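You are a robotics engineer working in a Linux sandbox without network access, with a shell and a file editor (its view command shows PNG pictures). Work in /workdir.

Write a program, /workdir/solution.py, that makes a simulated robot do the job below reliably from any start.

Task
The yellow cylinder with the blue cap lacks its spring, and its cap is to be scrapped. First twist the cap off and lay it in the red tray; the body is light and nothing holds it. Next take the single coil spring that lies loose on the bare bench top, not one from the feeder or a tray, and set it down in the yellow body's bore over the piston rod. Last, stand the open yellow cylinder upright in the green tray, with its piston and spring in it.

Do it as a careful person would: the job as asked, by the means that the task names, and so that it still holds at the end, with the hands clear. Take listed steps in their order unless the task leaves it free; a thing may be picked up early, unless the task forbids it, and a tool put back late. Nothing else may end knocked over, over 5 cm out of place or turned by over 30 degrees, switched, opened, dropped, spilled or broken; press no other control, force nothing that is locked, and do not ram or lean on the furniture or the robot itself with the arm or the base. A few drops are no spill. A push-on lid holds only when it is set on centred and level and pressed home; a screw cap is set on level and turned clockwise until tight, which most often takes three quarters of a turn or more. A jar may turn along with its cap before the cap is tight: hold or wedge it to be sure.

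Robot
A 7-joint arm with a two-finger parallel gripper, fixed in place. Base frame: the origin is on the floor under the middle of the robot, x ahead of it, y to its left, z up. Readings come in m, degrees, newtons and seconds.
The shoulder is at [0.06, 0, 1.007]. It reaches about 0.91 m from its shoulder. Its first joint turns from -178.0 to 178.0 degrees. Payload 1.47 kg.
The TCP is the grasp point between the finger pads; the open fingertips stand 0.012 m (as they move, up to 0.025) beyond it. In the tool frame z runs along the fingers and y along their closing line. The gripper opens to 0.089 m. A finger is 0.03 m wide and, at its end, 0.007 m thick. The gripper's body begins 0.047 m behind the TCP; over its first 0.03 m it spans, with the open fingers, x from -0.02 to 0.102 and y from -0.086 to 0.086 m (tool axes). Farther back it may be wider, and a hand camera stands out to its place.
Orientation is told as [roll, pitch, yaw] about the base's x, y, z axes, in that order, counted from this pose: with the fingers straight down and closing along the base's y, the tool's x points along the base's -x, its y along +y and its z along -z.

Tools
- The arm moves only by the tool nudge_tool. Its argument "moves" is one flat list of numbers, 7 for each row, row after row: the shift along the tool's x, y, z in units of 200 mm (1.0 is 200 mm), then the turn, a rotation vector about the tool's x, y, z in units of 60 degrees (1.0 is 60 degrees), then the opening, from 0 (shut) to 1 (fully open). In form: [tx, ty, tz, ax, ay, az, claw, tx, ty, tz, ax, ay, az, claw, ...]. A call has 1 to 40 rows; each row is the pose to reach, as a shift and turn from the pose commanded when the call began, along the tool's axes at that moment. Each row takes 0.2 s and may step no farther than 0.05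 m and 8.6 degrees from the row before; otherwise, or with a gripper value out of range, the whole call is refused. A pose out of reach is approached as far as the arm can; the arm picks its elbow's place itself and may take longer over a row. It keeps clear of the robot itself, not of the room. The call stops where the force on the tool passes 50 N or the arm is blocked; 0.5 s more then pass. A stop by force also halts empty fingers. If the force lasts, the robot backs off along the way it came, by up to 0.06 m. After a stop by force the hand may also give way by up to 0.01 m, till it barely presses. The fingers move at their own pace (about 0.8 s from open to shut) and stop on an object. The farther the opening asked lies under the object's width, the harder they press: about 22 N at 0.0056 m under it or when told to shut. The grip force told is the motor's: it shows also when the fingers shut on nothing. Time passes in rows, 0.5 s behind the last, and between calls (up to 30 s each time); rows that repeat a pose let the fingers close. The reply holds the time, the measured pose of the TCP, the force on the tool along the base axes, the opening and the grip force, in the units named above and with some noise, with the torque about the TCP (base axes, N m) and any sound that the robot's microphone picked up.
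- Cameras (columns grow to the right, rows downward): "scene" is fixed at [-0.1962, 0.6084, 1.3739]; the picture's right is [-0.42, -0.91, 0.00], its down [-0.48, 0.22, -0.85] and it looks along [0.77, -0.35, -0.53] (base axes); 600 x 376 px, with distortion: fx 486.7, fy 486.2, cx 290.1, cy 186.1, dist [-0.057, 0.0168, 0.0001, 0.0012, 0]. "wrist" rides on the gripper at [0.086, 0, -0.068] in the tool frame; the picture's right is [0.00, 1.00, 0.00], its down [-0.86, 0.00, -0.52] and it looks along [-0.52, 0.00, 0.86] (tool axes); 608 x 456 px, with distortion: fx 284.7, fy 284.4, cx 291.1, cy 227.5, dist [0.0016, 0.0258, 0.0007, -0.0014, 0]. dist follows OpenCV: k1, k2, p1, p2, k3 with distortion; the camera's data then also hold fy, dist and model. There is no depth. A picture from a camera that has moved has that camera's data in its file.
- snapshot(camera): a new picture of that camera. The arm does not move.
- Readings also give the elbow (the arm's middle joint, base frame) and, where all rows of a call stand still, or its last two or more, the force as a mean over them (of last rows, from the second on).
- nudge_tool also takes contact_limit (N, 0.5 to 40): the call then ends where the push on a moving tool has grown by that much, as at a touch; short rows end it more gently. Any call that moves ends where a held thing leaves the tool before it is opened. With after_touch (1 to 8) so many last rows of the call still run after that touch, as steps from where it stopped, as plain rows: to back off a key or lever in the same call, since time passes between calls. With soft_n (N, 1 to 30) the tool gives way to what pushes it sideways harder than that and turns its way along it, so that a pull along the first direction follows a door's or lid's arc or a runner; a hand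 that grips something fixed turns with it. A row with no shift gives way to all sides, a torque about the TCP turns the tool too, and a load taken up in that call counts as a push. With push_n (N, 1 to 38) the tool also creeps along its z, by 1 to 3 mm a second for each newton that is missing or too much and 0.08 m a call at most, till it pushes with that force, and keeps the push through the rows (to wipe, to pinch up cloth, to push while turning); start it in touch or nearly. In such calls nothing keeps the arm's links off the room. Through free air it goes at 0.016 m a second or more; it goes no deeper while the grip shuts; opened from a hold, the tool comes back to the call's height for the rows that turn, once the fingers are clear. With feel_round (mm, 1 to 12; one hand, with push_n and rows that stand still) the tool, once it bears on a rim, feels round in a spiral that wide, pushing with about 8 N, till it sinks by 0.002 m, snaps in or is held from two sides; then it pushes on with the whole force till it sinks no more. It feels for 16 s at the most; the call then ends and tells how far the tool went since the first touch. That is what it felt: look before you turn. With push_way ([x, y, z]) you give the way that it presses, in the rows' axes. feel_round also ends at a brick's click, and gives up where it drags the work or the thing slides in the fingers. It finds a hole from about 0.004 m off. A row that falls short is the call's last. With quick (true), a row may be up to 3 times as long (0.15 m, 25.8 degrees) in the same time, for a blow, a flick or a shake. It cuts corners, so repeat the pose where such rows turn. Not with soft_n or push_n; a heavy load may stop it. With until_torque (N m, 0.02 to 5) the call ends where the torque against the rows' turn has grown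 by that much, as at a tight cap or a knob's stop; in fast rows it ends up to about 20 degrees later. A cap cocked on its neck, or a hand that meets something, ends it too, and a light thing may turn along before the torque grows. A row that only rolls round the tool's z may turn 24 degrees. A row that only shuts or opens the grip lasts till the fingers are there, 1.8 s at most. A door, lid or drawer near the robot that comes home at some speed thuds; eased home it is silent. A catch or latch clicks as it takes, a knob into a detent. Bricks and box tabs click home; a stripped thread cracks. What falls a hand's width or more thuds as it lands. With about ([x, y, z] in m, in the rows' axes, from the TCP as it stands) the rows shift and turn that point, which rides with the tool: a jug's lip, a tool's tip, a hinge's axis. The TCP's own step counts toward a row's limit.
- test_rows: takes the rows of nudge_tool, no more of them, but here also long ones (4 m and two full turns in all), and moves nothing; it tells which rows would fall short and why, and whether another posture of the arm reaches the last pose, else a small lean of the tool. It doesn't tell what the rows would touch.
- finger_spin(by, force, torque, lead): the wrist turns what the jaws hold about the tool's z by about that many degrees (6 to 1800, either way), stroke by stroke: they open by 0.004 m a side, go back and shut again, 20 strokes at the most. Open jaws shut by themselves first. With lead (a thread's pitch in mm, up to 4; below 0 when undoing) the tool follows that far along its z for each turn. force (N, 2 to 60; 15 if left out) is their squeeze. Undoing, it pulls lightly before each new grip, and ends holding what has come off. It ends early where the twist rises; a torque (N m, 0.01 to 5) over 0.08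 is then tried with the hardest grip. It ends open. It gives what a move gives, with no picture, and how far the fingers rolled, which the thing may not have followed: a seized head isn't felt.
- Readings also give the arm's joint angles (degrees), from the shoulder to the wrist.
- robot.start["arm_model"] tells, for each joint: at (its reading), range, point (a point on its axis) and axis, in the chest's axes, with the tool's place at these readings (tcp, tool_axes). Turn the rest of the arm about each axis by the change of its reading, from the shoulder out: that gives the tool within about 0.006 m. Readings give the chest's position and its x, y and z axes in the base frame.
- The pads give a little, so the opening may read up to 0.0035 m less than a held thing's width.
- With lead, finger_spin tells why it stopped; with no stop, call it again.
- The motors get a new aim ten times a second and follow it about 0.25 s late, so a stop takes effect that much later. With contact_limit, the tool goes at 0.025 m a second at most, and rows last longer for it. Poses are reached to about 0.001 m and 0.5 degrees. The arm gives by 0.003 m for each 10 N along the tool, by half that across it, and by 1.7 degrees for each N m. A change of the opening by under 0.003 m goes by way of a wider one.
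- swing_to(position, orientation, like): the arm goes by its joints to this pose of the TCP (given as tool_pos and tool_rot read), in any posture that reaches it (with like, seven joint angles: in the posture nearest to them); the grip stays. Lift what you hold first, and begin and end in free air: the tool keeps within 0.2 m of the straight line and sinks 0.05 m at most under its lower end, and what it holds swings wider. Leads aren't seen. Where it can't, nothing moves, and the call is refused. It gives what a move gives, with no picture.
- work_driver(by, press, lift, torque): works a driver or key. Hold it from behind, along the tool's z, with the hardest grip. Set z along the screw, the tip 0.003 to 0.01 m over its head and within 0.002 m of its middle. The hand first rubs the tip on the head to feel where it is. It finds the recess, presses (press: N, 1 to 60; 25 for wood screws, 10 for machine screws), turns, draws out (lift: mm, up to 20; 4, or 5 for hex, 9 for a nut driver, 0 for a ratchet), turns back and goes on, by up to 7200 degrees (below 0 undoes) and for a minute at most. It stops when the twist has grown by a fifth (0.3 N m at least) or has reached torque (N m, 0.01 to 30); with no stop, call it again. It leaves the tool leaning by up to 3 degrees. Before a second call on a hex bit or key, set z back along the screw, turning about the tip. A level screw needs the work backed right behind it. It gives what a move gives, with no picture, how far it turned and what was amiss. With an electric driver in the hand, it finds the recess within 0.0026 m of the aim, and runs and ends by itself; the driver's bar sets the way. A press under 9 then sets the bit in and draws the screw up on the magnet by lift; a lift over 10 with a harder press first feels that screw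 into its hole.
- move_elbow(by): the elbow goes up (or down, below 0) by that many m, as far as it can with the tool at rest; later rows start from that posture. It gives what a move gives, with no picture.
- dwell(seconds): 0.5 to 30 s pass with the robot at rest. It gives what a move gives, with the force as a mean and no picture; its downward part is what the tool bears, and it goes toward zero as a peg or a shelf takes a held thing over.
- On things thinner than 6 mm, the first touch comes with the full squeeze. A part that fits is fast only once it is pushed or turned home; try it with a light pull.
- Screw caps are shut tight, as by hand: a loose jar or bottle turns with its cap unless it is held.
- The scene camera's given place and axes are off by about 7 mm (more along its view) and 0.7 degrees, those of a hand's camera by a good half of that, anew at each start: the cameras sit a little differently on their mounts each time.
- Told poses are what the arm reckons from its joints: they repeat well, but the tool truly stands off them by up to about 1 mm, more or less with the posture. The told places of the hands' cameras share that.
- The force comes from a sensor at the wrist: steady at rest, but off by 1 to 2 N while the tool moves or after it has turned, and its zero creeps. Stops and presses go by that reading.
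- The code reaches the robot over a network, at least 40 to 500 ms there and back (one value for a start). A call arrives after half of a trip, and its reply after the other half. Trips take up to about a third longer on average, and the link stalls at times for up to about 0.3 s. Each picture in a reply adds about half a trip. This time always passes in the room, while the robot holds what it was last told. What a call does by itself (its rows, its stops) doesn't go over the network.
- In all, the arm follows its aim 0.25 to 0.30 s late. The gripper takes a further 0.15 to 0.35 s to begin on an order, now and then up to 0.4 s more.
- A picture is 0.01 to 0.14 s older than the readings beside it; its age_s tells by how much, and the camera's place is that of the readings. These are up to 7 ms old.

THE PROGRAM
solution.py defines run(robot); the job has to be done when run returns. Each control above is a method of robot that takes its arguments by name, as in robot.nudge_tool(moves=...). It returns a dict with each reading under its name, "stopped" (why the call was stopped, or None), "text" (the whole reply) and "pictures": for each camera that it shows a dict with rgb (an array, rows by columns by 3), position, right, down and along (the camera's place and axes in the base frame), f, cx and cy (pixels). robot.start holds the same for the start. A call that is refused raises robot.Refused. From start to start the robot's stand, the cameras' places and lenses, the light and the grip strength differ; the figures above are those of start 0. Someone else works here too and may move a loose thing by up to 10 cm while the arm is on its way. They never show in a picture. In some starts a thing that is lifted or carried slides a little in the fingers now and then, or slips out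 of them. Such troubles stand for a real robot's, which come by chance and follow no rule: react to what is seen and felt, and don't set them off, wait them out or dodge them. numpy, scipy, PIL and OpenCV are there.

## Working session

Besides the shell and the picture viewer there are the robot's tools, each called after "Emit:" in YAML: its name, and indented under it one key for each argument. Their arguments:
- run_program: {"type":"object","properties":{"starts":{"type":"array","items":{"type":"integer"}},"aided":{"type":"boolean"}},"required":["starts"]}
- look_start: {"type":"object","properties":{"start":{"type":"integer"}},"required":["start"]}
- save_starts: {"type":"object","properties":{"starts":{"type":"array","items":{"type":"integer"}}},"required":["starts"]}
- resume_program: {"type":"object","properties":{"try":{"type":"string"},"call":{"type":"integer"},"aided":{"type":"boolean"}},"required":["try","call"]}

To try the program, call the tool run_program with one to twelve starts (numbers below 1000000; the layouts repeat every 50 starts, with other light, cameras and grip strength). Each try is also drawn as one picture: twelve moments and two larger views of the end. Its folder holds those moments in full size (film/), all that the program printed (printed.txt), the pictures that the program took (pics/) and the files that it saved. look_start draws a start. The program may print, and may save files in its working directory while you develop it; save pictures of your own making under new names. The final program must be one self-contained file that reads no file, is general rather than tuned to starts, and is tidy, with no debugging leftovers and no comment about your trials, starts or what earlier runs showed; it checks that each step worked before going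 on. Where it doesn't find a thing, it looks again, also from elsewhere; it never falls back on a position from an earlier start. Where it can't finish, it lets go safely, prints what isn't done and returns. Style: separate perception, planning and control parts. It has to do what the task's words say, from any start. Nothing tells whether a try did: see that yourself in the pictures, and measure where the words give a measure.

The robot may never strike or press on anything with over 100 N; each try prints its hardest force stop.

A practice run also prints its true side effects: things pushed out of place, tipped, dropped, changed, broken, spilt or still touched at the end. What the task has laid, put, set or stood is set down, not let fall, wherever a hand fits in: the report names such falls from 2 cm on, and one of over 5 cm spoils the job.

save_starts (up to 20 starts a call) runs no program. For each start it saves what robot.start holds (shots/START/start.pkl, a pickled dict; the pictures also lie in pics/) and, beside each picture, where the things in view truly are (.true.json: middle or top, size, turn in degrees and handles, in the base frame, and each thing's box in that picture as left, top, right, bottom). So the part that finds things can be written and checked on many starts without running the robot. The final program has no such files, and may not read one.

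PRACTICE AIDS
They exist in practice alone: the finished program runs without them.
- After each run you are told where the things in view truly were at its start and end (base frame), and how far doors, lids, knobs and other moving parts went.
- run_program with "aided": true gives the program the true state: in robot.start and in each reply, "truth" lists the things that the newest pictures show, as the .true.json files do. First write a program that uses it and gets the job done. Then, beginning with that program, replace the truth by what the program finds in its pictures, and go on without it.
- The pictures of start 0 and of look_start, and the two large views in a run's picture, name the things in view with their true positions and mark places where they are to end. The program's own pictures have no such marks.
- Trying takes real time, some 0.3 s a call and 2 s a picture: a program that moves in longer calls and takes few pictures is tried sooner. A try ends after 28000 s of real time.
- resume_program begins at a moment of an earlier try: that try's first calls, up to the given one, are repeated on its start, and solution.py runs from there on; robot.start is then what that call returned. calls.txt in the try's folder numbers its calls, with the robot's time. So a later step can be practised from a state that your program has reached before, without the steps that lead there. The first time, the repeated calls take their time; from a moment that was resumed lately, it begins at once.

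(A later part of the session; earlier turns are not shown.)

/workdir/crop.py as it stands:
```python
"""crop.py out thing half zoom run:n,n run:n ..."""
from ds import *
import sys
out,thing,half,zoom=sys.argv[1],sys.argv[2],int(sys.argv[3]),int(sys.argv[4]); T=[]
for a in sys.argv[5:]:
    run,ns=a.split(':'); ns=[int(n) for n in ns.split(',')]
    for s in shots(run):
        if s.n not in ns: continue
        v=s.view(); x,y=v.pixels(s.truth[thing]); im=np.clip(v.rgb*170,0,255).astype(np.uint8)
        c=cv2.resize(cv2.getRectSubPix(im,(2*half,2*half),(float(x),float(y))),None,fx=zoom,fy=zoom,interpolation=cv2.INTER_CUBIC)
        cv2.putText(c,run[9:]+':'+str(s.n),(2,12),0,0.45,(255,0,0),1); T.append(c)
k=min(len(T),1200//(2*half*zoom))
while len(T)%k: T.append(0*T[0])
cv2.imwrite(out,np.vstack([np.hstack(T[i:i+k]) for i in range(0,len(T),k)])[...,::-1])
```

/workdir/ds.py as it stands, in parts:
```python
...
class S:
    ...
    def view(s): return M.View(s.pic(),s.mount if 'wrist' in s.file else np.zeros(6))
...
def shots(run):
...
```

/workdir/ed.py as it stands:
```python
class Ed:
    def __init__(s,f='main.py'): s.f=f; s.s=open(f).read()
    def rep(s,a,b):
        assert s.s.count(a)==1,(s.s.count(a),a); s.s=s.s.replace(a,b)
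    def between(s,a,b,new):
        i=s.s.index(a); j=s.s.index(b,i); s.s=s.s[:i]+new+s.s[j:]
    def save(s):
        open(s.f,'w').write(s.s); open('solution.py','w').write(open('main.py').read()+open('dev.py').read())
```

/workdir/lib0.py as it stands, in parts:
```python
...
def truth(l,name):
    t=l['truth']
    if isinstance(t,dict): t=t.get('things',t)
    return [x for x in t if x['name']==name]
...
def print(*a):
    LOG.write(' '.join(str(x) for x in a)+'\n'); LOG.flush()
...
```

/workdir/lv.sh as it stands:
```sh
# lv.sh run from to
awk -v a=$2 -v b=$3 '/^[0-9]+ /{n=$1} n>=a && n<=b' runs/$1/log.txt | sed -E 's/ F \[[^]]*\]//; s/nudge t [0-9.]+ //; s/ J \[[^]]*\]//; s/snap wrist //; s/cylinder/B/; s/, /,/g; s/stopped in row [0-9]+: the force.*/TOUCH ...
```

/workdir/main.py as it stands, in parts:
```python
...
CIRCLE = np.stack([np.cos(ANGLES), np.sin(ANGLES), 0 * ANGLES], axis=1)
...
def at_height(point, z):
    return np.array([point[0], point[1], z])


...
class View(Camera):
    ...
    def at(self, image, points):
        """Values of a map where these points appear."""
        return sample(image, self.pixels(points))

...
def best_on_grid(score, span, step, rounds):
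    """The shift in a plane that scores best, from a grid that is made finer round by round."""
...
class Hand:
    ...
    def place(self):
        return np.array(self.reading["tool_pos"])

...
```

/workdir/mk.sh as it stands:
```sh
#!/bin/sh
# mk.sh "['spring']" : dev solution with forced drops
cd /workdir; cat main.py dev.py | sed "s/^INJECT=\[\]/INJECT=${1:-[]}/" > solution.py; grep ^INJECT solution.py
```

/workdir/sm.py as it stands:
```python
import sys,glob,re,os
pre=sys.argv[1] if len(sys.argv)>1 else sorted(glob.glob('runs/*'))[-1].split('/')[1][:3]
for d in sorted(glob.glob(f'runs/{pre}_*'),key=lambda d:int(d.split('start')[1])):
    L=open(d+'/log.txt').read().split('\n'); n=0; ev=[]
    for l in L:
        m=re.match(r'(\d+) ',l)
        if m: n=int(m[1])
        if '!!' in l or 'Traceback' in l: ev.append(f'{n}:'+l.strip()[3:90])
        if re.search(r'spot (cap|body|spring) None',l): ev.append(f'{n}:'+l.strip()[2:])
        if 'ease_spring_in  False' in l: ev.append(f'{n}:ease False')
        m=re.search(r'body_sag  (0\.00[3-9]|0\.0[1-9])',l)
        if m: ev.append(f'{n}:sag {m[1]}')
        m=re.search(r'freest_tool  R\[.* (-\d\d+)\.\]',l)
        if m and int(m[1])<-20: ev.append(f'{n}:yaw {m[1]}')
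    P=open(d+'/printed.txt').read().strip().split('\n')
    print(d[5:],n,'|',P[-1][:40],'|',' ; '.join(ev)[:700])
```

```bash
cd /workdir && grep -n "INJECT" runs/026_start46/log.txt; ./lv.sh 026_start46 90 116 | sed -E 's/ cap\[[^]]*\]t[0-9]*//' | cut -c1-120; echo; python3 sm.py 026 | cut -c1-500 | grep -v start46
```

```text
136:   INJECT perch [-1.3126 -0.5152]
90 [0.4606,0.4105,0.8796] [0.1,9.8,1.8] w 0.0089 g 0.1   
   !! ease_spring_in Setback('the part slipped out of the fingers')
   !! fit_spring Setback('the part slipped out of the fingers')
91 [0.4497,0.4112,0.9475] [-0.1,0.0,1.7] w 0.0089 g 0.1   
92  B[0.45,0.411,0.802]t0 spring[0.448,0.412,0.818]t28
   > spot body None
93 [0.4491,0.41,1.0117] [0.0,0.0,1.7] w 0.0089 g 0.0   
94  B[0.45,0.411,0.802]t0 spring[0.448,0.412,0.818]t28
   > spot body None
95 snap scene  B[0.45,0.411,0.802]t0 spring[0.448,0.412,0.818]t28
   > spot body None
96 [0.5149,0.3016,1.0128] [0.0,0.0,-11.7] w 0.0089 g 0.1   
97  B[0.45,0.411,0.802]t0 spring[0.448,0.412,0.818]t28
   > spot body Thing([0.4495 0.4108 0.7902],0.1449)
98 [0.4498,0.4113,0.9469] [0.0,0.0,1.4] w 0.0089 g 0.0   
99  B[0.45,0.411,0.802]t0 spring[0.448,0.412,0.818]t28
   > spot body None
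100 [0.4491,0.4112,1.0123] [0.1,0.0,1.4] w 0.0089 g 0.0   
101  B[0.45,0.411,0.802]t0 spring[0.448,0.412,0.818]t28
   > spot body None
102 snap scene  B[0.45,0.411,0.802]t0 spring[0.448,0.412,0.818]t28
   > spot body None
103 [0.515,0.3017,1.0124] [0.1,0.0,-11.1] w 0.0089 g 0.1   
104  B[0.45,0.411,0.802]t0 spring[0.448,0.412,0.818]t28
   > spot body Thing([0.4499 0.4106 0.7902],0.1439)
105 [0.4512,0.4107,0.9469] [-0.2,-0.1,1.3] w 0.0089 g 0.1   
106  B[0.45,0.411,0.802]t0 spring[0.448,0.412,0.818]t28
   > spot body None
107 [0.4497,0.4104,1.012] [-0.1,0.0,1.3] w 0.0089 g 0.1   
108  B[0.45,0.411,0.802]t0 spring[0.448,0.412,0.818]t28
   > spot body None
109 snap scene  B[0.45,0.411,0.802]t0 spring[0.448,0.412,0.818]t28
   > spot body None
110 [0.5162,0.3014,1.0113] [0.1,0.2,-11.2] w 0.0089 g 0.2   
111  B[0.45,0.411,0.802]t0 spring[0.448,0.412,0.818]t28
   > spot body Thing([0.4493 0.4107 0.7902],0.1420)
112 [0.4505,0.4103,0.9478] [-0.1,0.0,1.2] w 0.0089 g 0.1   
113  B[0.45,0.411,0.802]t0 spring[0.448,0.412,0.818]t28
   > spot body None
114 [0.4486,0.4114,1.0125] [0.3,-0.1,1.8] w 0.0089 g 0.1   
115  B[0.45,0.411,0.802]t0 spring[0.448,0.412,0.818]t28
   > spot body None
116 snap scene  B[0.45,0.411,0.802]t0 spring[0.448,0.412,0.818]t28
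   > spot body None

026_start44 173 | Done: the cap lies in the red tray, and  | 89:ease_spring_in Setback('the part slipped out of the fingers') ; 89:fit_spring Setback('the part slipped out of the fingers') ; 101:right_caught_spring Setback("the fingers closed to 10 mm, which is not the part's width ; 101:fit_spring Setback("the fingers closed to 10 mm, which is not the part's width")
026_start47 139 | Done: the cap lies in the red tray, and  | 87:ease_spring_in Setback('the part slipped out of the fingers') ; 87:fit_spring Setback('the part slipped out of the fingers')
026_start49 138 | Done: the cap lies in the red tray, and  | 88:ease_spring_in Setback('the part slipped out of the fingers') ; 88:fit_spring Setback('the part slipped out of the fingers') ; 101:right_caught_spring Setback("the fingers closed to 8 mm, which is not the part's width" ; 101:fit_spring Setback("the fingers closed to 8 mm, which is not the part's width")
```

```bash
cd /workdir && cat > t29.py <<'E'
from ds import *
def parts(view,foot):
    out=[]
    for radius,height in ((M.RIM_R,M.BODY_H),(M.BORE_WALL_R,M.BORE_H)):
        inner,crest,outer=(np.maximum(0,view.at(view.chroma["yellow"],foot+height*M.UP+r*M.CIRCLE)) for r in (radius-0.0022,radius,radius+0.0022))
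        out.append((crest-np.maximum(inner,outer)).mean()/(np.percentile(crest,80)+0.25))
    return out
def best(view,foot,span):
    def sc(sh): return np.array([sum(parts(view,foot+[*s,0])) for s in sh])/2
    sh,m=M.best_on_grid(sc,span,0.001,3); return sh,m,parts(view,foot+[*sh,0])
np.set_printoptions(precision=2,suppress=True)
for run,ns in (('026_start46',(62,64,66,92,94,97)),('026_start44',(91,93,95)),('025_start44',(99,101,103)),('025_start46',(93,95))):
    for s in shots(run):
        if s.n in ns and 'wrist' in s.file:
            v=s.view(); t=M.at_height(s.truth['cylinder'],s.bench); sh,m,p=best(v,t,0.003)
            wrong=max(best(v,t+0.009*d,0.004)[1] for d in M.CIRCLE[::12])
            print(run,s.n,round(v.place[2]-s.bench,2),sh*1000,round(m,2),np.array(p),'wrong',round(wrong,2))
E
python3 t29.py; python3 crop.py v/perch.png cylinder 40 4 026_start46:92,94,97,66
```

```text
026_start46 62 0.22 [-0.75  0.  ] 0.19 [0.1  0.27] wrong -0.04
026_start46 92 0.22 [-1.  -0.5] 0.07 [0.11 0.03] wrong -0.03
026_start46 94 0.29 [-0.5  -0.25] 0.03 [0.05 0.01] wrong -0.04
026_start46 97 0.29 [-0.5  -0.25] 0.14 [0.16 0.13] wrong -0.03
026_start44 91 0.23 [-0.5  1.5] 0.15 [0.12 0.18] wrong -0.02
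026_start44 93 0.15 [-0.5   1.25] 0.25 [0.2 0.3] wrong -0.03
025_start44 101 0.23 [-0.5  1. ] 0.13 [0.15 0.1 ] wrong -0.03
025_start44 103 0.15 [-0.5  1. ] 0.19 [0.23 0.15] wrong -0.02
025_start46 93 0.22 [-1.25 -0.5 ] 0.16 [0.14 0.17] wrong -0.04
025_start46 95 0.15 [-1.25  0.  ] 0.25 [0.24 0.27] wrong -0.03
```

View /workdir/v/perch.png

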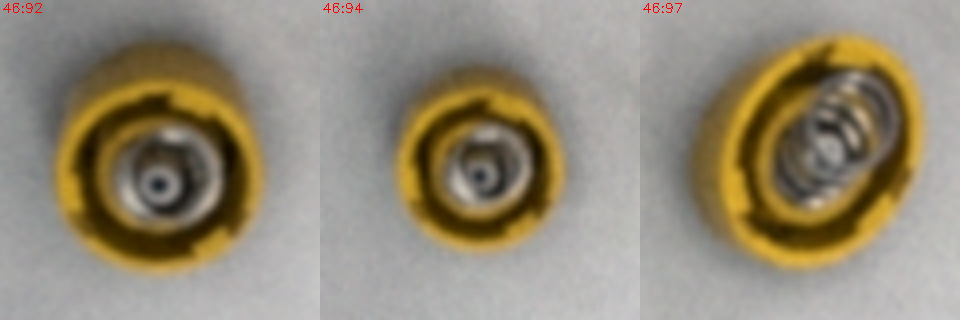

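```bash
cd /workdir && cat > e6.py <<'E'
from ed import Ed
e=Ed()
e.rep('if match > 0.12 else None','if match > 0.04 else None')
e.save()
E
PYTHONPATH=. python3 e6.py; ./mk.sh "['cap','cap!','cap!!','cap!!']"
```

```text
INJECT=['cap','cap!','cap!!','cap!!']
```

Emit:
run_program:
  starts: [48,50,51,52,53,54]
  aided: true

```text
start 48: the program ran to its end; ended at 601 s after 492 calls; force stops 0; side effects: none; picture: runs/027_start48/film.png
truly, at the start (base frame, m): finished narrow-bore cylinder middle [0.488, 0.446, 0.802], turned -45.0 degrees; coil spring middle [0.516, 0.361, 0.798], turned -45.0 degrees; yellow finished cylinder bore top [0.488, 0.446, 0.793], turned -75.0 degrees; good tray top [0.629, 0.304, 0.793], turned -45.0 degrees; cylinder cap middle [0.488, 0.446, 0.814], turned -45.0 degrees; parts tray middle [0.382, 0.552, 0.802], turned -45.0 degrees; parts tray middle [0.629, 0.304, 0.802], turned -45.0 degrees
truly, at the end (base frame, m): finished narrow-bore cylinder middle [0.487, 0.445, 0.802], turned -37.0 degrees; coil spring middle [0.516, 0.361, 0.798], turned -45.0 degrees; yellow finished cylinder bore top [0.487, 0.445, 0.793], turned -67.0 degrees; good tray top [0.629, 0.304, 0.793], turned -45.0 degrees; parts tray middle [0.382, 0.552, 0.802], turned -45.0 degrees; cylinder cap middle [0.469, 0.462, 0.809], turned 61.0 degrees; narrow piston middle [0.487, 0.445, 0.804], turned -67.0 degrees; parts tray middle [0.629, 0.304, 0.802], turned -45.0 degrees; wide-bore cylinder body middle [0.613, 0.904, 0.829], turned -30.0 degrees; wide piston middle [0.613, 0.904, 0.831], turned -45.0 degrees
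truly, parts that move: cap feed button slides from 0 (shut) to 4 (open) mm: -0 at the start, -0 to -0 on the way, -0 at the end; belt switch turns from -50 (shut) to 50 (open) degrees: 0 at the start, 0 to 0 on the way, 0 at the end; spring feed button slides from 0 (shut) to 4 (open) mm: -0 at the start, -0 to -0 on the way, -0 at the end; air valve turns from 0 (shut) to 90 (open) degrees: 90 at the start, 90 to 90 on the way, 90 at the end; test button slides from 0 (shut) to 4 (open) mm: -0 at the start, -0 to -0 on the way, -0 at the end; spring shuttle slides from 0 (shut) to 69 (open) mm: 0 at the start, 0 to 0 on the way, 0 at the end; reset button slides from 0 (shut) to 4 (open) mm: -0 at the start, -0 to -0 on the way, -0 at the end; main switch turns from 0 (shut) to 90 (open) degrees: 90 at the start, 90 to 90 on the way, 90 at the end
Trying again: the part slipped out of the fingers.
Trying again: the cap is not seen at rest.
Trying again: the cap is not seen at rest.
Trying again: the cap is not seen at rest.
Trying again: the cap is not seen at rest.
Trying again: the cap is not seen at rest.
Not done, as too many attempts failed: the cap is not in the red tray; the spring is not in the bore; the cylinder is not in the green tray.

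start 50: the program ran to its end; ended at 369 s after 374 calls; force stops 0; side effects: none; picture: runs/027_start50/film.png
truly, at the start (base frame, m): finished narrow-bore cylinder middle [0.417, 0.446, 0.802], turned -45.0 degrees; coil spring middle [0.445, 0.361, 0.798], turned -45.0 degrees; yellow finished cylinder bore top [0.417, 0.446, 0.793], turned -75.0 degrees; good tray top [0.558, 0.304, 0.793], turned -45.0 degrees; cylinder cap middle [0.417, 0.446, 0.814], turned -45.0 degrees; parts tray middle [0.311, 0.552, 0.802], turned -45.0 degrees; parts tray middle [0.558, 0.304, 0.802], turned -45.0 degrees
truly, at the end (base frame, m): finished narrow-bore cylinder middle [0.418, 0.448, 0.802], turned -39.0 degrees; coil spring middle [0.445, 0.361, 0.798], turned -45.0 degrees; yellow finished cylinder bore top [0.418, 0.448, 0.793], turned -69.0 degrees; good tray top [0.558, 0.304, 0.793], turned -45.0 degrees; parts tray middle [0.311, 0.552, 0.802], turned -45.0 degrees; cylinder cap middle [0.397, 0.46, 0.809], turned 69.0 degrees; narrow piston middle [0.418, 0.448, 0.804], turned -69.0 degrees; fallen cylinder cap middle [0.514, 0.782, 0.795], turned -25.0 degrees; parts tray middle [0.558, 0.304, 0.802], turned -45.0 degrees; wide-bore cylinder body middle [0.542, 0.904, 0.829], turned -30.0 degrees
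truly, parts that move: cap feed button slides from 0 (shut) to 4 (open) mm: -0 at the start, -0 to -0 on the way, -0 at the end; belt switch turns from -50 (shut) to 50 (open) degrees: 0 at the start, 0 to 0 on the way, 0 at the end; spring feed button slides from 0 (shut) to 4 (open) mm: -0 at the start, -0 to -0 on the way, -0 at the end; air valve turns from 0 (shut) to 90 (open) degrees: 90 at the start, 90 to 90 on the way, 90 at the end; test button slides from 0 (shut) to 4 (open) mm: -0 at the start, -0 to -0 on the way, -0 at the end; spring shuttle slides from 0 (shut) to 69 (open) mm: 0 at the start, 0 to 0 on the way, 0 at the end; reset button slides from 0 (shut) to 4 (open) mm: -0 at the start, -0 to -0 on the way, -0 at the end; main switch turns from 0 (shut) to 90 (open) degrees: 90 at the start, 90 to 90 on the way, 90 at the end
Trying again: the part slipped out of the fingers.
Trying again: the cap is not seen at rest.
Trying again: the cap is not seen at rest.
Trying again: the cap is not seen at rest.
Trying again: the cap is not seen at rest.
Trying again: the cap is not seen at rest.
Not done, as too many attempts failed: the cap is not in the red tray; the spring is not in the bore; the cylinder is not in the green tray.

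start 51: the program ran to its end; ended at 199 s after 177 calls; force stops 0; side effects: none; picture: runs/027_start51/film.png
truly, at the start (base frame, m): finished narrow-bore cylinder middle [0.523, 0.41, 0.802], turned -45.0 degrees; coil spring middle [0.551, 0.325, 0.798], turned -45.0 degrees; yellow finished cylinder bore top [0.523, 0.41, 0.793], turned -75.0 degrees; good tray top [0.665, 0.269, 0.793], turned -45.0 degrees; cylinder cap middle [0.523, 0.41, 0.814], turned -45.0 degrees; narrow piston middle [0.523, 0.41, 0.804], turned -75.0 degrees; parts tray middle [0.665, 0.269, 0.802], turned -45.0 degrees; parts tray middle [0.417, 0.516, 0.802], turned -45.0 degrees
truly, at the end (base frame, m): finished narrow-bore cylinder middle [0.665, 0.267, 0.806], turned -53.0 degrees; coil spring middle [0.666, 0.266, 0.809], turned -53.0 degrees; yellow finished cylinder bore top [0.665, 0.267, 0.797], turned -83.0 degrees; good tray top [0.665, 0.269, 0.793], turned -45.0 degrees; narrow piston middle [0.665, 0.267, 0.808], turned -83.0 degrees; parts tray middle [0.665, 0.269, 0.802], turned -45.0 degrees; cap feed button middle [0.838, 0.35, 0.84], slid to -0.0 (shut 0.0, open 0.004); belt switch middle [0.882, 0.395, 0.849], turned to 0.0 degrees (shut -50.0, open 50.0); air valve middle [0.928, 0.35, 0.849], turned to 90.0 degrees (shut 0.0, open 90.0); reset button middle [0.948, 0.24, 0.84], slid to -0.0 (shut 0.0, open 0.004); main switch middle [0.973, 0.304, 0.849], turned to 90.0 degrees (shut 0.0, open 90.0); emergency stop middle [1.026, 0.244, 0.862], slid to 0.0 (shut 0.0, open 0.008); parts tray middle [0.417, 0.516, 0.802], turned -45.0 degrees; cylinder cap middle [0.416, 0.517, 0.799], turned 42.0 degrees; tester guard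 lid middle [1.056, 0.392, 0.849], turned to -0.0 degrees (shut 0.0, open 100.0); wide-bore cylinder body middle [1.06, 0.138, 0.806], turned -45.0 degrees
truly, parts that move: cap feed button slides from 0 (shut) to 4 (open) mm: -0 at the start, -0 to -0 on the way, -0 at the end; belt switch turns from -50 (shut) to 50 (open) degrees: 0 at the start, 0 to 0 on the way, 0 at the end; spring feed button slides from 0 (shut) to 4 (open) mm: -0 at the start, -0 to -0 on the way, -0 at the end; air valve turns from 0 (shut) to 90 (open) degrees: 90 at the start, 90 to 90 on the way, 90 at the end; test button slides from 0 (shut) to 4 (open) mm: -0 at the start, -0 to -0 on the way, -0 at the end; spring shuttle slides from 0 (shut) to 69 (open) mm: 0 at the start, 0 to 0 on the way, 0 at the end; reset button slides from 0 (shut) to 4 (open) mm: -0 at the start, -0 to -0 on the way, -0 at the end; main switch turns from 0 (shut) to 90 (open) degrees: 90 at the start, 90 to 90 on the way, 90 at the end
Trying again: the part slipped out of the fingers.
Done: the cap lies in the red tray, and the cylinder with its spring stands in the green tray.

start 52: the program ran to its end; ended at 254 s after 191 calls; force stops 0; side effects: none; picture: runs/027_start52/film.png
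truly, at the start (base frame, m): finished narrow-bore cylinder middle [0.452, 0.481, 0.802], turned -45.0 degrees; coil spring middle [0.481, 0.396, 0.798], turned -45.0 degrees; yellow finished cylinder bore top [0.452, 0.481, 0.793], turned -75.0 degrees; good tray top [0.594, 0.34, 0.793], turned -45.0 degrees; cylinder cap middle [0.452, 0.481, 0.814], turned -45.0 degrees; parts tray middle [0.346, 0.587, 0.802], turned -45.0 degrees; parts tray middle [0.594, 0.34, 0.802], turned -45.0 degrees
truly, at the end (base frame, m): finished narrow-bore cylinder middle [0.595, 0.34, 0.806], turned -55.0 degrees; coil spring middle [0.595, 0.34, 0.809], turned -46.0 degrees; yellow finished cylinder bore top [0.595, 0.34, 0.797], turned -85.0 degrees; good tray top [0.594, 0.34, 0.793], turned -45.0 degrees; narrow piston middle [0.595, 0.339, 0.808], turned -85.0 degrees; parts tray middle [0.594, 0.34, 0.802], turned -45.0 degrees; cap feed button middle [0.767, 0.421, 0.84], slid to -0.0 (shut 0.0, open 0.004); spring feed button middle [0.804, 0.384, 0.84], slid to -0.0 (shut 0.0, open 0.004); test button middle [0.841, 0.348, 0.84], slid to -0.0 (shut 0.0, open 0.004); belt switch middle [0.812, 0.466, 0.849], turned to 0.0 degrees (shut -50.0, open 50.0); air valve middle [0.857, 0.42, 0.849], turned to 90.0 degrees (shut 0.0, open 90.0); reset button middle [0.877, 0.311, 0.84], slid to -0.0 (shut 0.0, open 0.004); main switch middle [0.902, 0.375, 0.849], turned to 90.0 degrees (shut 0.0, open 90.0); tester guard lid middle [0.985, 0.463, 0.849], turned to -0.0 degrees (shut 0.0, open 100.0); wide-bore cylinder body middle [0.989, 0.209, 0.806], turned -45.0 degrees
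truly, parts that move: cap feed button slides from 0 (shut) to 4 (open) mm: -0 at the start, -0 to -0 on the way, -0 at the end; belt switch turns from -50 (shut) to 50 (open) degrees: 0 at the start, 0 to 0 on the way, 0 at the end; spring feed button slides from 0 (shut) to 4 (open) mm: -0 at the start, -0 to -0 on the way, -0 at the end; air valve turns from 0 (shut) to 90 (open) degrees: 90 at the start, 90 to 90 on the way, 90 at the end; test button slides from 0 (shut) to 4 (open) mm: -0 at the start, -0 to -0 on the way, -0 at the end; spring shuttle slides from 0 (shut) to 69 (open) mm: 0 at the start, 0 to 0 on the way, 0 at the end; reset button slides from 0 (shut) to 4 (open) mm: -0 at the start, -0 to -0 on the way, -0 at the end; main switch turns from 0 (shut) to 90 (open) degrees: 90 at the start, 90 to 90 on the way, 90 at the end
Trying again: the part slipped out of the fingers.
Trying again: the part slipped out of the fingers.
Trying again: the spring has slid in the fingers.
Done: the cap lies in the red tray, and the cylinder with its spring stands in the green tray.

start 53: the program ran to its end; ended at 200 s after 162 calls; force stops 0; side effects: none; picture: runs/027_start53/film.png
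truly, at the start (base frame, m): finished narrow-bore cylinder middle [0.523, 0.481, 0.802], turned -45.0 degrees; coil spring middle [0.552, 0.396, 0.798], turned -45.0 degrees; yellow finished cylinder bore top [0.523, 0.481, 0.793], turned -75.0 degrees; good tray top [0.665, 0.339, 0.793], turned -45.0 degrees; cylinder cap middle [0.523, 0.481, 0.814], turned -45.0 degrees; narrow piston middle [0.523, 0.481, 0.804], turned -75.0 degrees; parts tray middle [0.665, 0.339, 0.802], turned -45.0 degrees; parts tray middle [0.417, 0.587, 0.802], turned -45.0 degrees
truly, at the end (base frame, m): finished narrow-bore cylinder middle [0.524, 0.48, 0.802], turned -38.0 degrees; coil spring middle [0.552, 0.396, 0.798], turned -45.0 degrees; yellow finished cylinder bore top [0.524, 0.48, 0.793], turned -68.0 degrees; good tray top [0.665, 0.339, 0.793], turned -45.0 degrees; parts tray middle [0.417, 0.587, 0.802], turned -45.0 degrees; cylinder cap middle [0.49, 0.509, 0.795], turned 86.0 degrees; narrow piston middle [0.524, 0.48, 0.804], turned -68.0 degrees; parts tray middle [0.665, 0.339, 0.802], turned -45.0 degrees; wide-bore cylinder body middle [0.648, 0.939, 0.829], turned -30.0 degrees; wide piston middle [0.648, 0.939, 0.831], turned -45.0 degrees
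truly, parts that move: cap feed button slides from 0 (shut) to 4 (open) mm: -0 at the start, -0 to -0 on the way, -0 at the end; belt switch turns from -50 (shut) to 50 (open) degrees: 0 at the start, 0 to 0 on the way, 0 at the end; spring feed button slides from 0 (shut) to 4 (open) mm: -0 at the start, -0 to -0 on the way, -0 at the end; air valve turns from 0 (shut) to 90 (open) degrees: 90 at the start, 90 to 90 on the way, 90 at the end; test button slides from 0 (shut) to 4 (open) mm: -0 at the start, -0 to -0 on the way, -0 at the end; reset button slides from 0 (shut) to 4 (open) mm: -0 at the start, -0 to -0 on the way, -0 at the end; main switch turns from 0 (shut) to 90 (open) degrees: 90 at the start, 90 to 90 on the way, 90 at the end; spring shuttle slides from 0 (shut) to 69 (open) mm: 0 at the start, 0 to 0 on the way, 0 at the end
Trying again: the part slipped out of the fingers.
Trying again: the cap has moved.
Trying again: the cap has moved.
Trying again: the cap has moved.
Trying again: the cap has moved.
Trying again: the cap has moved.
Not done, as too many attempts failed: the cap is not in the red tray; the spring is not in the bore; the cylinder is not in the green tray.

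start 54: the program ran to its end; ended at 169 s after 147 calls; force stops 0; side effects: none; picture: runs/027_start54/film.png
truly, at the start (base frame, m): finished narrow-bore cylinder middle [0.452, 0.41, 0.802], turned -45.0 degrees; coil spring middle [0.481, 0.325, 0.798], turned -45.0 degrees; yellow finished cylinder bore top [0.452, 0.41, 0.793], turned -75.0 degrees; good tray top [0.594, 0.269, 0.793], turned -45.0 degrees; parts tray middle [0.346, 0.516, 0.802], turned -45.0 degrees; cylinder cap middle [0.452, 0.41, 0.814], turned -45.0 degrees
truly, at the end (base frame, m): finished narrow-bore cylinder middle [0.595, 0.269, 0.806], turned -56.0 degrees; coil spring middle [0.595, 0.269, 0.809], turned -74.0 degrees; yellow finished cylinder bore top [0.595, 0.269, 0.797], turned -86.0 degrees; good tray top [0.594, 0.269, 0.793], turned -45.0 degrees; narrow piston middle [0.594, 0.269, 0.808], turned -86.0 degrees; parts tray middle [0.594, 0.269, 0.802], turned -45.0 degrees; cap feed button middle [0.767, 0.35, 0.84], slid to -0.0 (shut 0.0, open 0.004); spring feed button middle [0.804, 0.314, 0.84], slid to -0.0 (shut 0.0, open 0.004); test button middle [0.841, 0.277, 0.84], slid to -0.0 (shut 0.0, open 0.004); belt switch middle [0.812, 0.395, 0.849], turned to 0.0 degrees (shut -50.0, open 50.0); air valve middle [0.857, 0.35, 0.849], turned to 90.0 degrees (shut 0.0, open 90.0); reset button middle [0.877, 0.24, 0.84], slid to -0.0 (shut 0.0, open 0.004); main switch middle [0.902, 0.304, 0.849], turned to 90.0 degrees (shut 0.0, open 90.0); emergency stop middle [0.955, 0.244, 0.862], slid to 0.0 (shut 0.0, open 0.008); tester guard lid middle [0.985, 0.392, 0.849], turned to -0.0 degrees (shut 0.0, open 100.0); wide-bore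 cylinder body middle [0.989, 0.138, 0.806], turned -45.0 degrees
truly, parts that move: cap feed button slides from 0 (shut) to 4 (open) mm: -0 at the start, -0 to -0 on the way, -0 at the end; belt switch turns from -50 (shut) to 50 (open) degrees: 0 at the start, 0 to 0 on the way, 0 at the end; spring feed button slides from 0 (shut) to 4 (open) mm: -0 at the start, -0 to -0 on the way, -0 at the end; air valve turns from 0 (shut) to 90 (open) degrees: 90 at the start, 90 to 90 on the way, 90 at the end; test button slides from 0 (shut) to 4 (open) mm: -0 at the start, -0 to -0 on the way, -0 at the end; spring shuttle slides from 0 (shut) to 69 (open) mm: 0 at the start, 0 to 0 on the way, 0 at the end; reset button slides from 0 (shut) to 4 (open) mm: -0 at the start, -0 to -0 on the way, -0 at the end; main switch turns from 0 (shut) to 90 (open) degrees: 90 at the start, 90 to 90 on the way, 90 at the end
Trying again: the part slipped out of the fingers.
Trying again: the spring has moved.
Done: the cap lies in the red tray, and the cylinder with its spring stands in the green tray.
```

```bash
cd /workdir; for r in 48 50 53; do echo == $r; ./lv.sh 027_start$r 46 76 | grep -v "spot red\|cap_is_scr" | sed -E 's/ spring\[[^]]*\]t[0-9]*//; s/ w 0.*//' | grep -A1 " cap\[\|INJ" | grep -v "^--" | cut -c1-110 | tail -n +5 | head -22; done; grep -H INJECT runs/027*/log.txt
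```

```text
== 48
52  B[0.487,0.445,0.802]t0 cap[0.469,0.462,0.809]t72
53 [0.3822,0.5523,0.9474] [0.1,-0.1,14.8]
55  B[0.487,0.445,0.802]t0 cap[0.469,0.462,0.809]t72
   > spot cap None
57  B[0.487,0.445,0.802]t0 cap[0.469,0.462,0.809]t72
   > spot cap None
58 snap scene  B[0.487,0.445,0.802]t0 cap[0.469,0.462,0.809]t72
   > spot cap None
60  B[0.487,0.445,0.802]t0 cap[0.469,0.462,0.809]t72
   > spot cap None
62  B[0.487,0.445,0.802]t0 cap[0.469,0.462,0.809]t72
   > spot cap Thing([0.4851 0.4601 0.789 ],(1.0,0.5))
64  B[0.487,0.445,0.802]t0 cap[0.469,0.462,0.809]t72
   > spot cap None
66  B[0.487,0.445,0.802]t0 cap[0.469,0.462,0.809]t72
   > spot cap Thing([0.4592 0.4681 0.8273],(1.0,0.46))
68  B[0.487,0.445,0.802]t0 cap[0.469,0.462,0.809]t72
   > spot cap None
70  B[0.487,0.445,0.802]t0 cap[0.469,0.462,0.809]t72
   > spot cap None
71 snap scene  B[0.487,0.445,0.802]t0 cap[0.469,0.462,0.809]t72
   > spot cap None
== 50
54  B[0.418,0.448,0.802]t0 cap[0.397,0.46,0.809]t73
   > spot cap None
55 snap scene  B[0.418,0.448,0.802]t0 cap[0.397,0.46,0.809]t73
   > spot cap None
57  B[0.418,0.448,0.802]t0 cap[0.397,0.46,0.809]t73
   > spot cap None
59  B[0.418,0.448,0.802]t0 cap[0.397,0.46,0.809]t73
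   > spot cap Thing([0.411  0.461  0.7951],(1.0,0.62))
61  B[0.418,0.448,0.802]t0 cap[0.397,0.46,0.809]t73
   > spot cap None
63  B[0.418,0.448,0.802]t0 cap[0.397,0.46,0.809]t73
   > spot cap Thing([0.3886 0.4649 0.8227],(1.0,0.49))
65  B[0.418,0.448,0.802]t0 cap[0.397,0.46,0.809]t73
   > spot cap None
67  B[0.418,0.448,0.802]t0 cap[0.397,0.46,0.809]t73
   > spot cap None
68 snap scene  B[0.418,0.448,0.802]t0 cap[0.397,0.46,0.809]t73
   > spot cap None
70  B[0.418,0.448,0.802]t0 cap[0.397,0.46,0.809]t73
   > spot cap None
72  B[0.418,0.448,0.802]t0 cap[0.397,0.46,0.809]t73
   > spot cap Thing([0.4094 0.4612 0.7967],(1.0,0.61))
== 53
53  B[0.524,0.48,0.802]t0 cap[0.49,0.509,0.795]t0
   > spot cap Thing([0.4907 0.5094 0.7969],(0.97,1.0))
55  B[0.524,0.48,0.802]t0 cap[0.49,0.509,0.795]t0
   > spot cap Thing([0.492  0.5094 0.7959],(0.92,1.0))
57  B[0.524,0.48,0.802]t0 cap[0.49,0.509,0.795]t0
   !! touch_cap Setback('the cap has moved')
60  B[0.524,0.48,0.802]t0 cap[0.49,0.509,0.795]t0
61 [0.4909,0.5106,0.9469] [-0.3,0.0,4.9]
62  B[0.524,0.48,0.802]t0 cap[0.49,0.509,0.795]t0
   > spot cap Thing([0.491  0.5097 0.7964],(0.93,0.99))
64  B[0.524,0.48,0.802]t0 cap[0.49,0.509,0.795]t0
   > spot cap Thing([0.492  0.5095 0.7961],(0.96,1.0))
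70  B[0.524,0.48,0.802]t0 cap[0.49,0.509,0.795]t0
71 [0.4915,0.5095,0.8246] [0.1,-0.1,4.9]
76  B[0.524,0.48,0.802]t0 cap[0.49,0.51,0.795]t0
   > spot cap Thing([0.4898 0.5094 0.799 ],(1.0,1.0))
runs/027_start48/log.txt:   INJECT cap 0 2
runs/027_start50/log.txt:   INJECT cap!! 0 2
runs/027_start51/log.txt:   INJECT cap 1 4
runs/027_start52/log.txt:   INJECT cap!! 3 5
runs/027_start53/log.txt:   INJECT cap! 1 2
runs/027_start54/log.txt:   INJECT cap! 2 5
```

```bash
cd /workdir && python3 crop.py v/cap.png cap 75 2 027_start48:55,57,60,62 027_start50:59,61 027_start53:53,55,57,70,78,80; ./lv.sh 027_start53 70 84 | sed -E 's/ spring\[[^]]*\]t[0-9]*//' | cut -c1-110;  ./lv.sh 027_start52 50 130 | grep -B3 '!!' | cut -c1-130
```

```text
70  B[0.524,0.48,0.802]t0 cap[0.49,0.509,0.795]t0
71 [0.4915,0.5095,0.8246] [0.1,-0.1,4.9] w 0.0177 g 0.1 {'contact_limit': 3.0} TOUCH
   > touch_cap  0.7996
72 [0.492,0.5095,0.8496] [0.2,-0.1,5.0] w 0.0177 g 0.2   
73 [0.492,0.5095,0.8496] [0.2,-0.1,5.0] w 0.0516 g 0.0   
74 [0.4919,0.5094,0.8721] [0.2,-0.1,5.0] w 0.0516 g 0.0   
75 [0.5412,0.5134,0.9246] [0.0,0.0,4.6] w 0.0516 g 0.1   
76  B[0.524,0.48,0.802]t0 cap[0.49,0.51,0.795]t0
   > spot cap Thing([0.4898 0.5094 0.799 ],(1.0,1.0))
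77 [0.49,0.5093,0.8718] [0.0,0.0,-10.2] w 0.0516 g 0.1   
78  B[0.524,0.48,0.802]t0 cap[0.49,0.51,0.795]t0
   > spot cap Thing([0.4925 0.5089 0.7956],(0.97,1.0))
   > approach  (Thing([0.4925 0.5089 0.7956],(0.97,1.0)),R[  0.   0. -10.],0.0)
79 [0.4914,0.5085,0.8716] [0.0,0.0,-10.1] w 0.0516 g 0.1   
80 [0.4923,0.5092,0.8713] [0.0,0.0,-10.0] w 0.0516 g 0.1   
81 [0.4922,0.5092,0.8198] [0.0,0.0,-10.1] w 0.0516 g 0.1 {'contact_limit': 3.0}  
82 [0.4927,0.5084,0.8189] [0.0,0.0,-10.1] w 0.0516 g 0.0   
83  B[0.524,0.48,0.802]t0 cap[0.49,0.51,0.795]t0
   !! scrap_cap Setback('the cap has moved')
84 [0.4922,0.509,0.8712] [0.0,0.1,-10.1] w 0.0516 g 0.2   
50 [0.3818,0.5534,0.8706] [0.2,-48.2,14.6] w 0.0195 g 0.0   
   !! scrap_cap Setback('the part slipped out of the fingers')
--
76  B[0.454,0.484,0.802]t0 cap[0.324,0.589,0.799]t180 spring[0.481,0.397,0.807]t0
   > spring_foot  [ 0.0008 -0.      0.0368]
77 [0.4828,0.3968,0.8682] [0.0,0.1,-2.0] w 0.0077 g 0.1   
   !! fit_spring Setback('the part slipped out of the fingers')
--
102 [0.4944,0.4884,0.8671] [0.1,-0.3,6.1] w 0.017 g 26.2   
103  B[0.454,0.484,0.802]t0 cap[0.324,0.589,0.799]t180 spring[0.492,0.488,0.838]t0
   > spring_foot  [0.0025 0.0001 0.0365]
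   !! fit_spring Setback('the spring has slid in the fingers')
```

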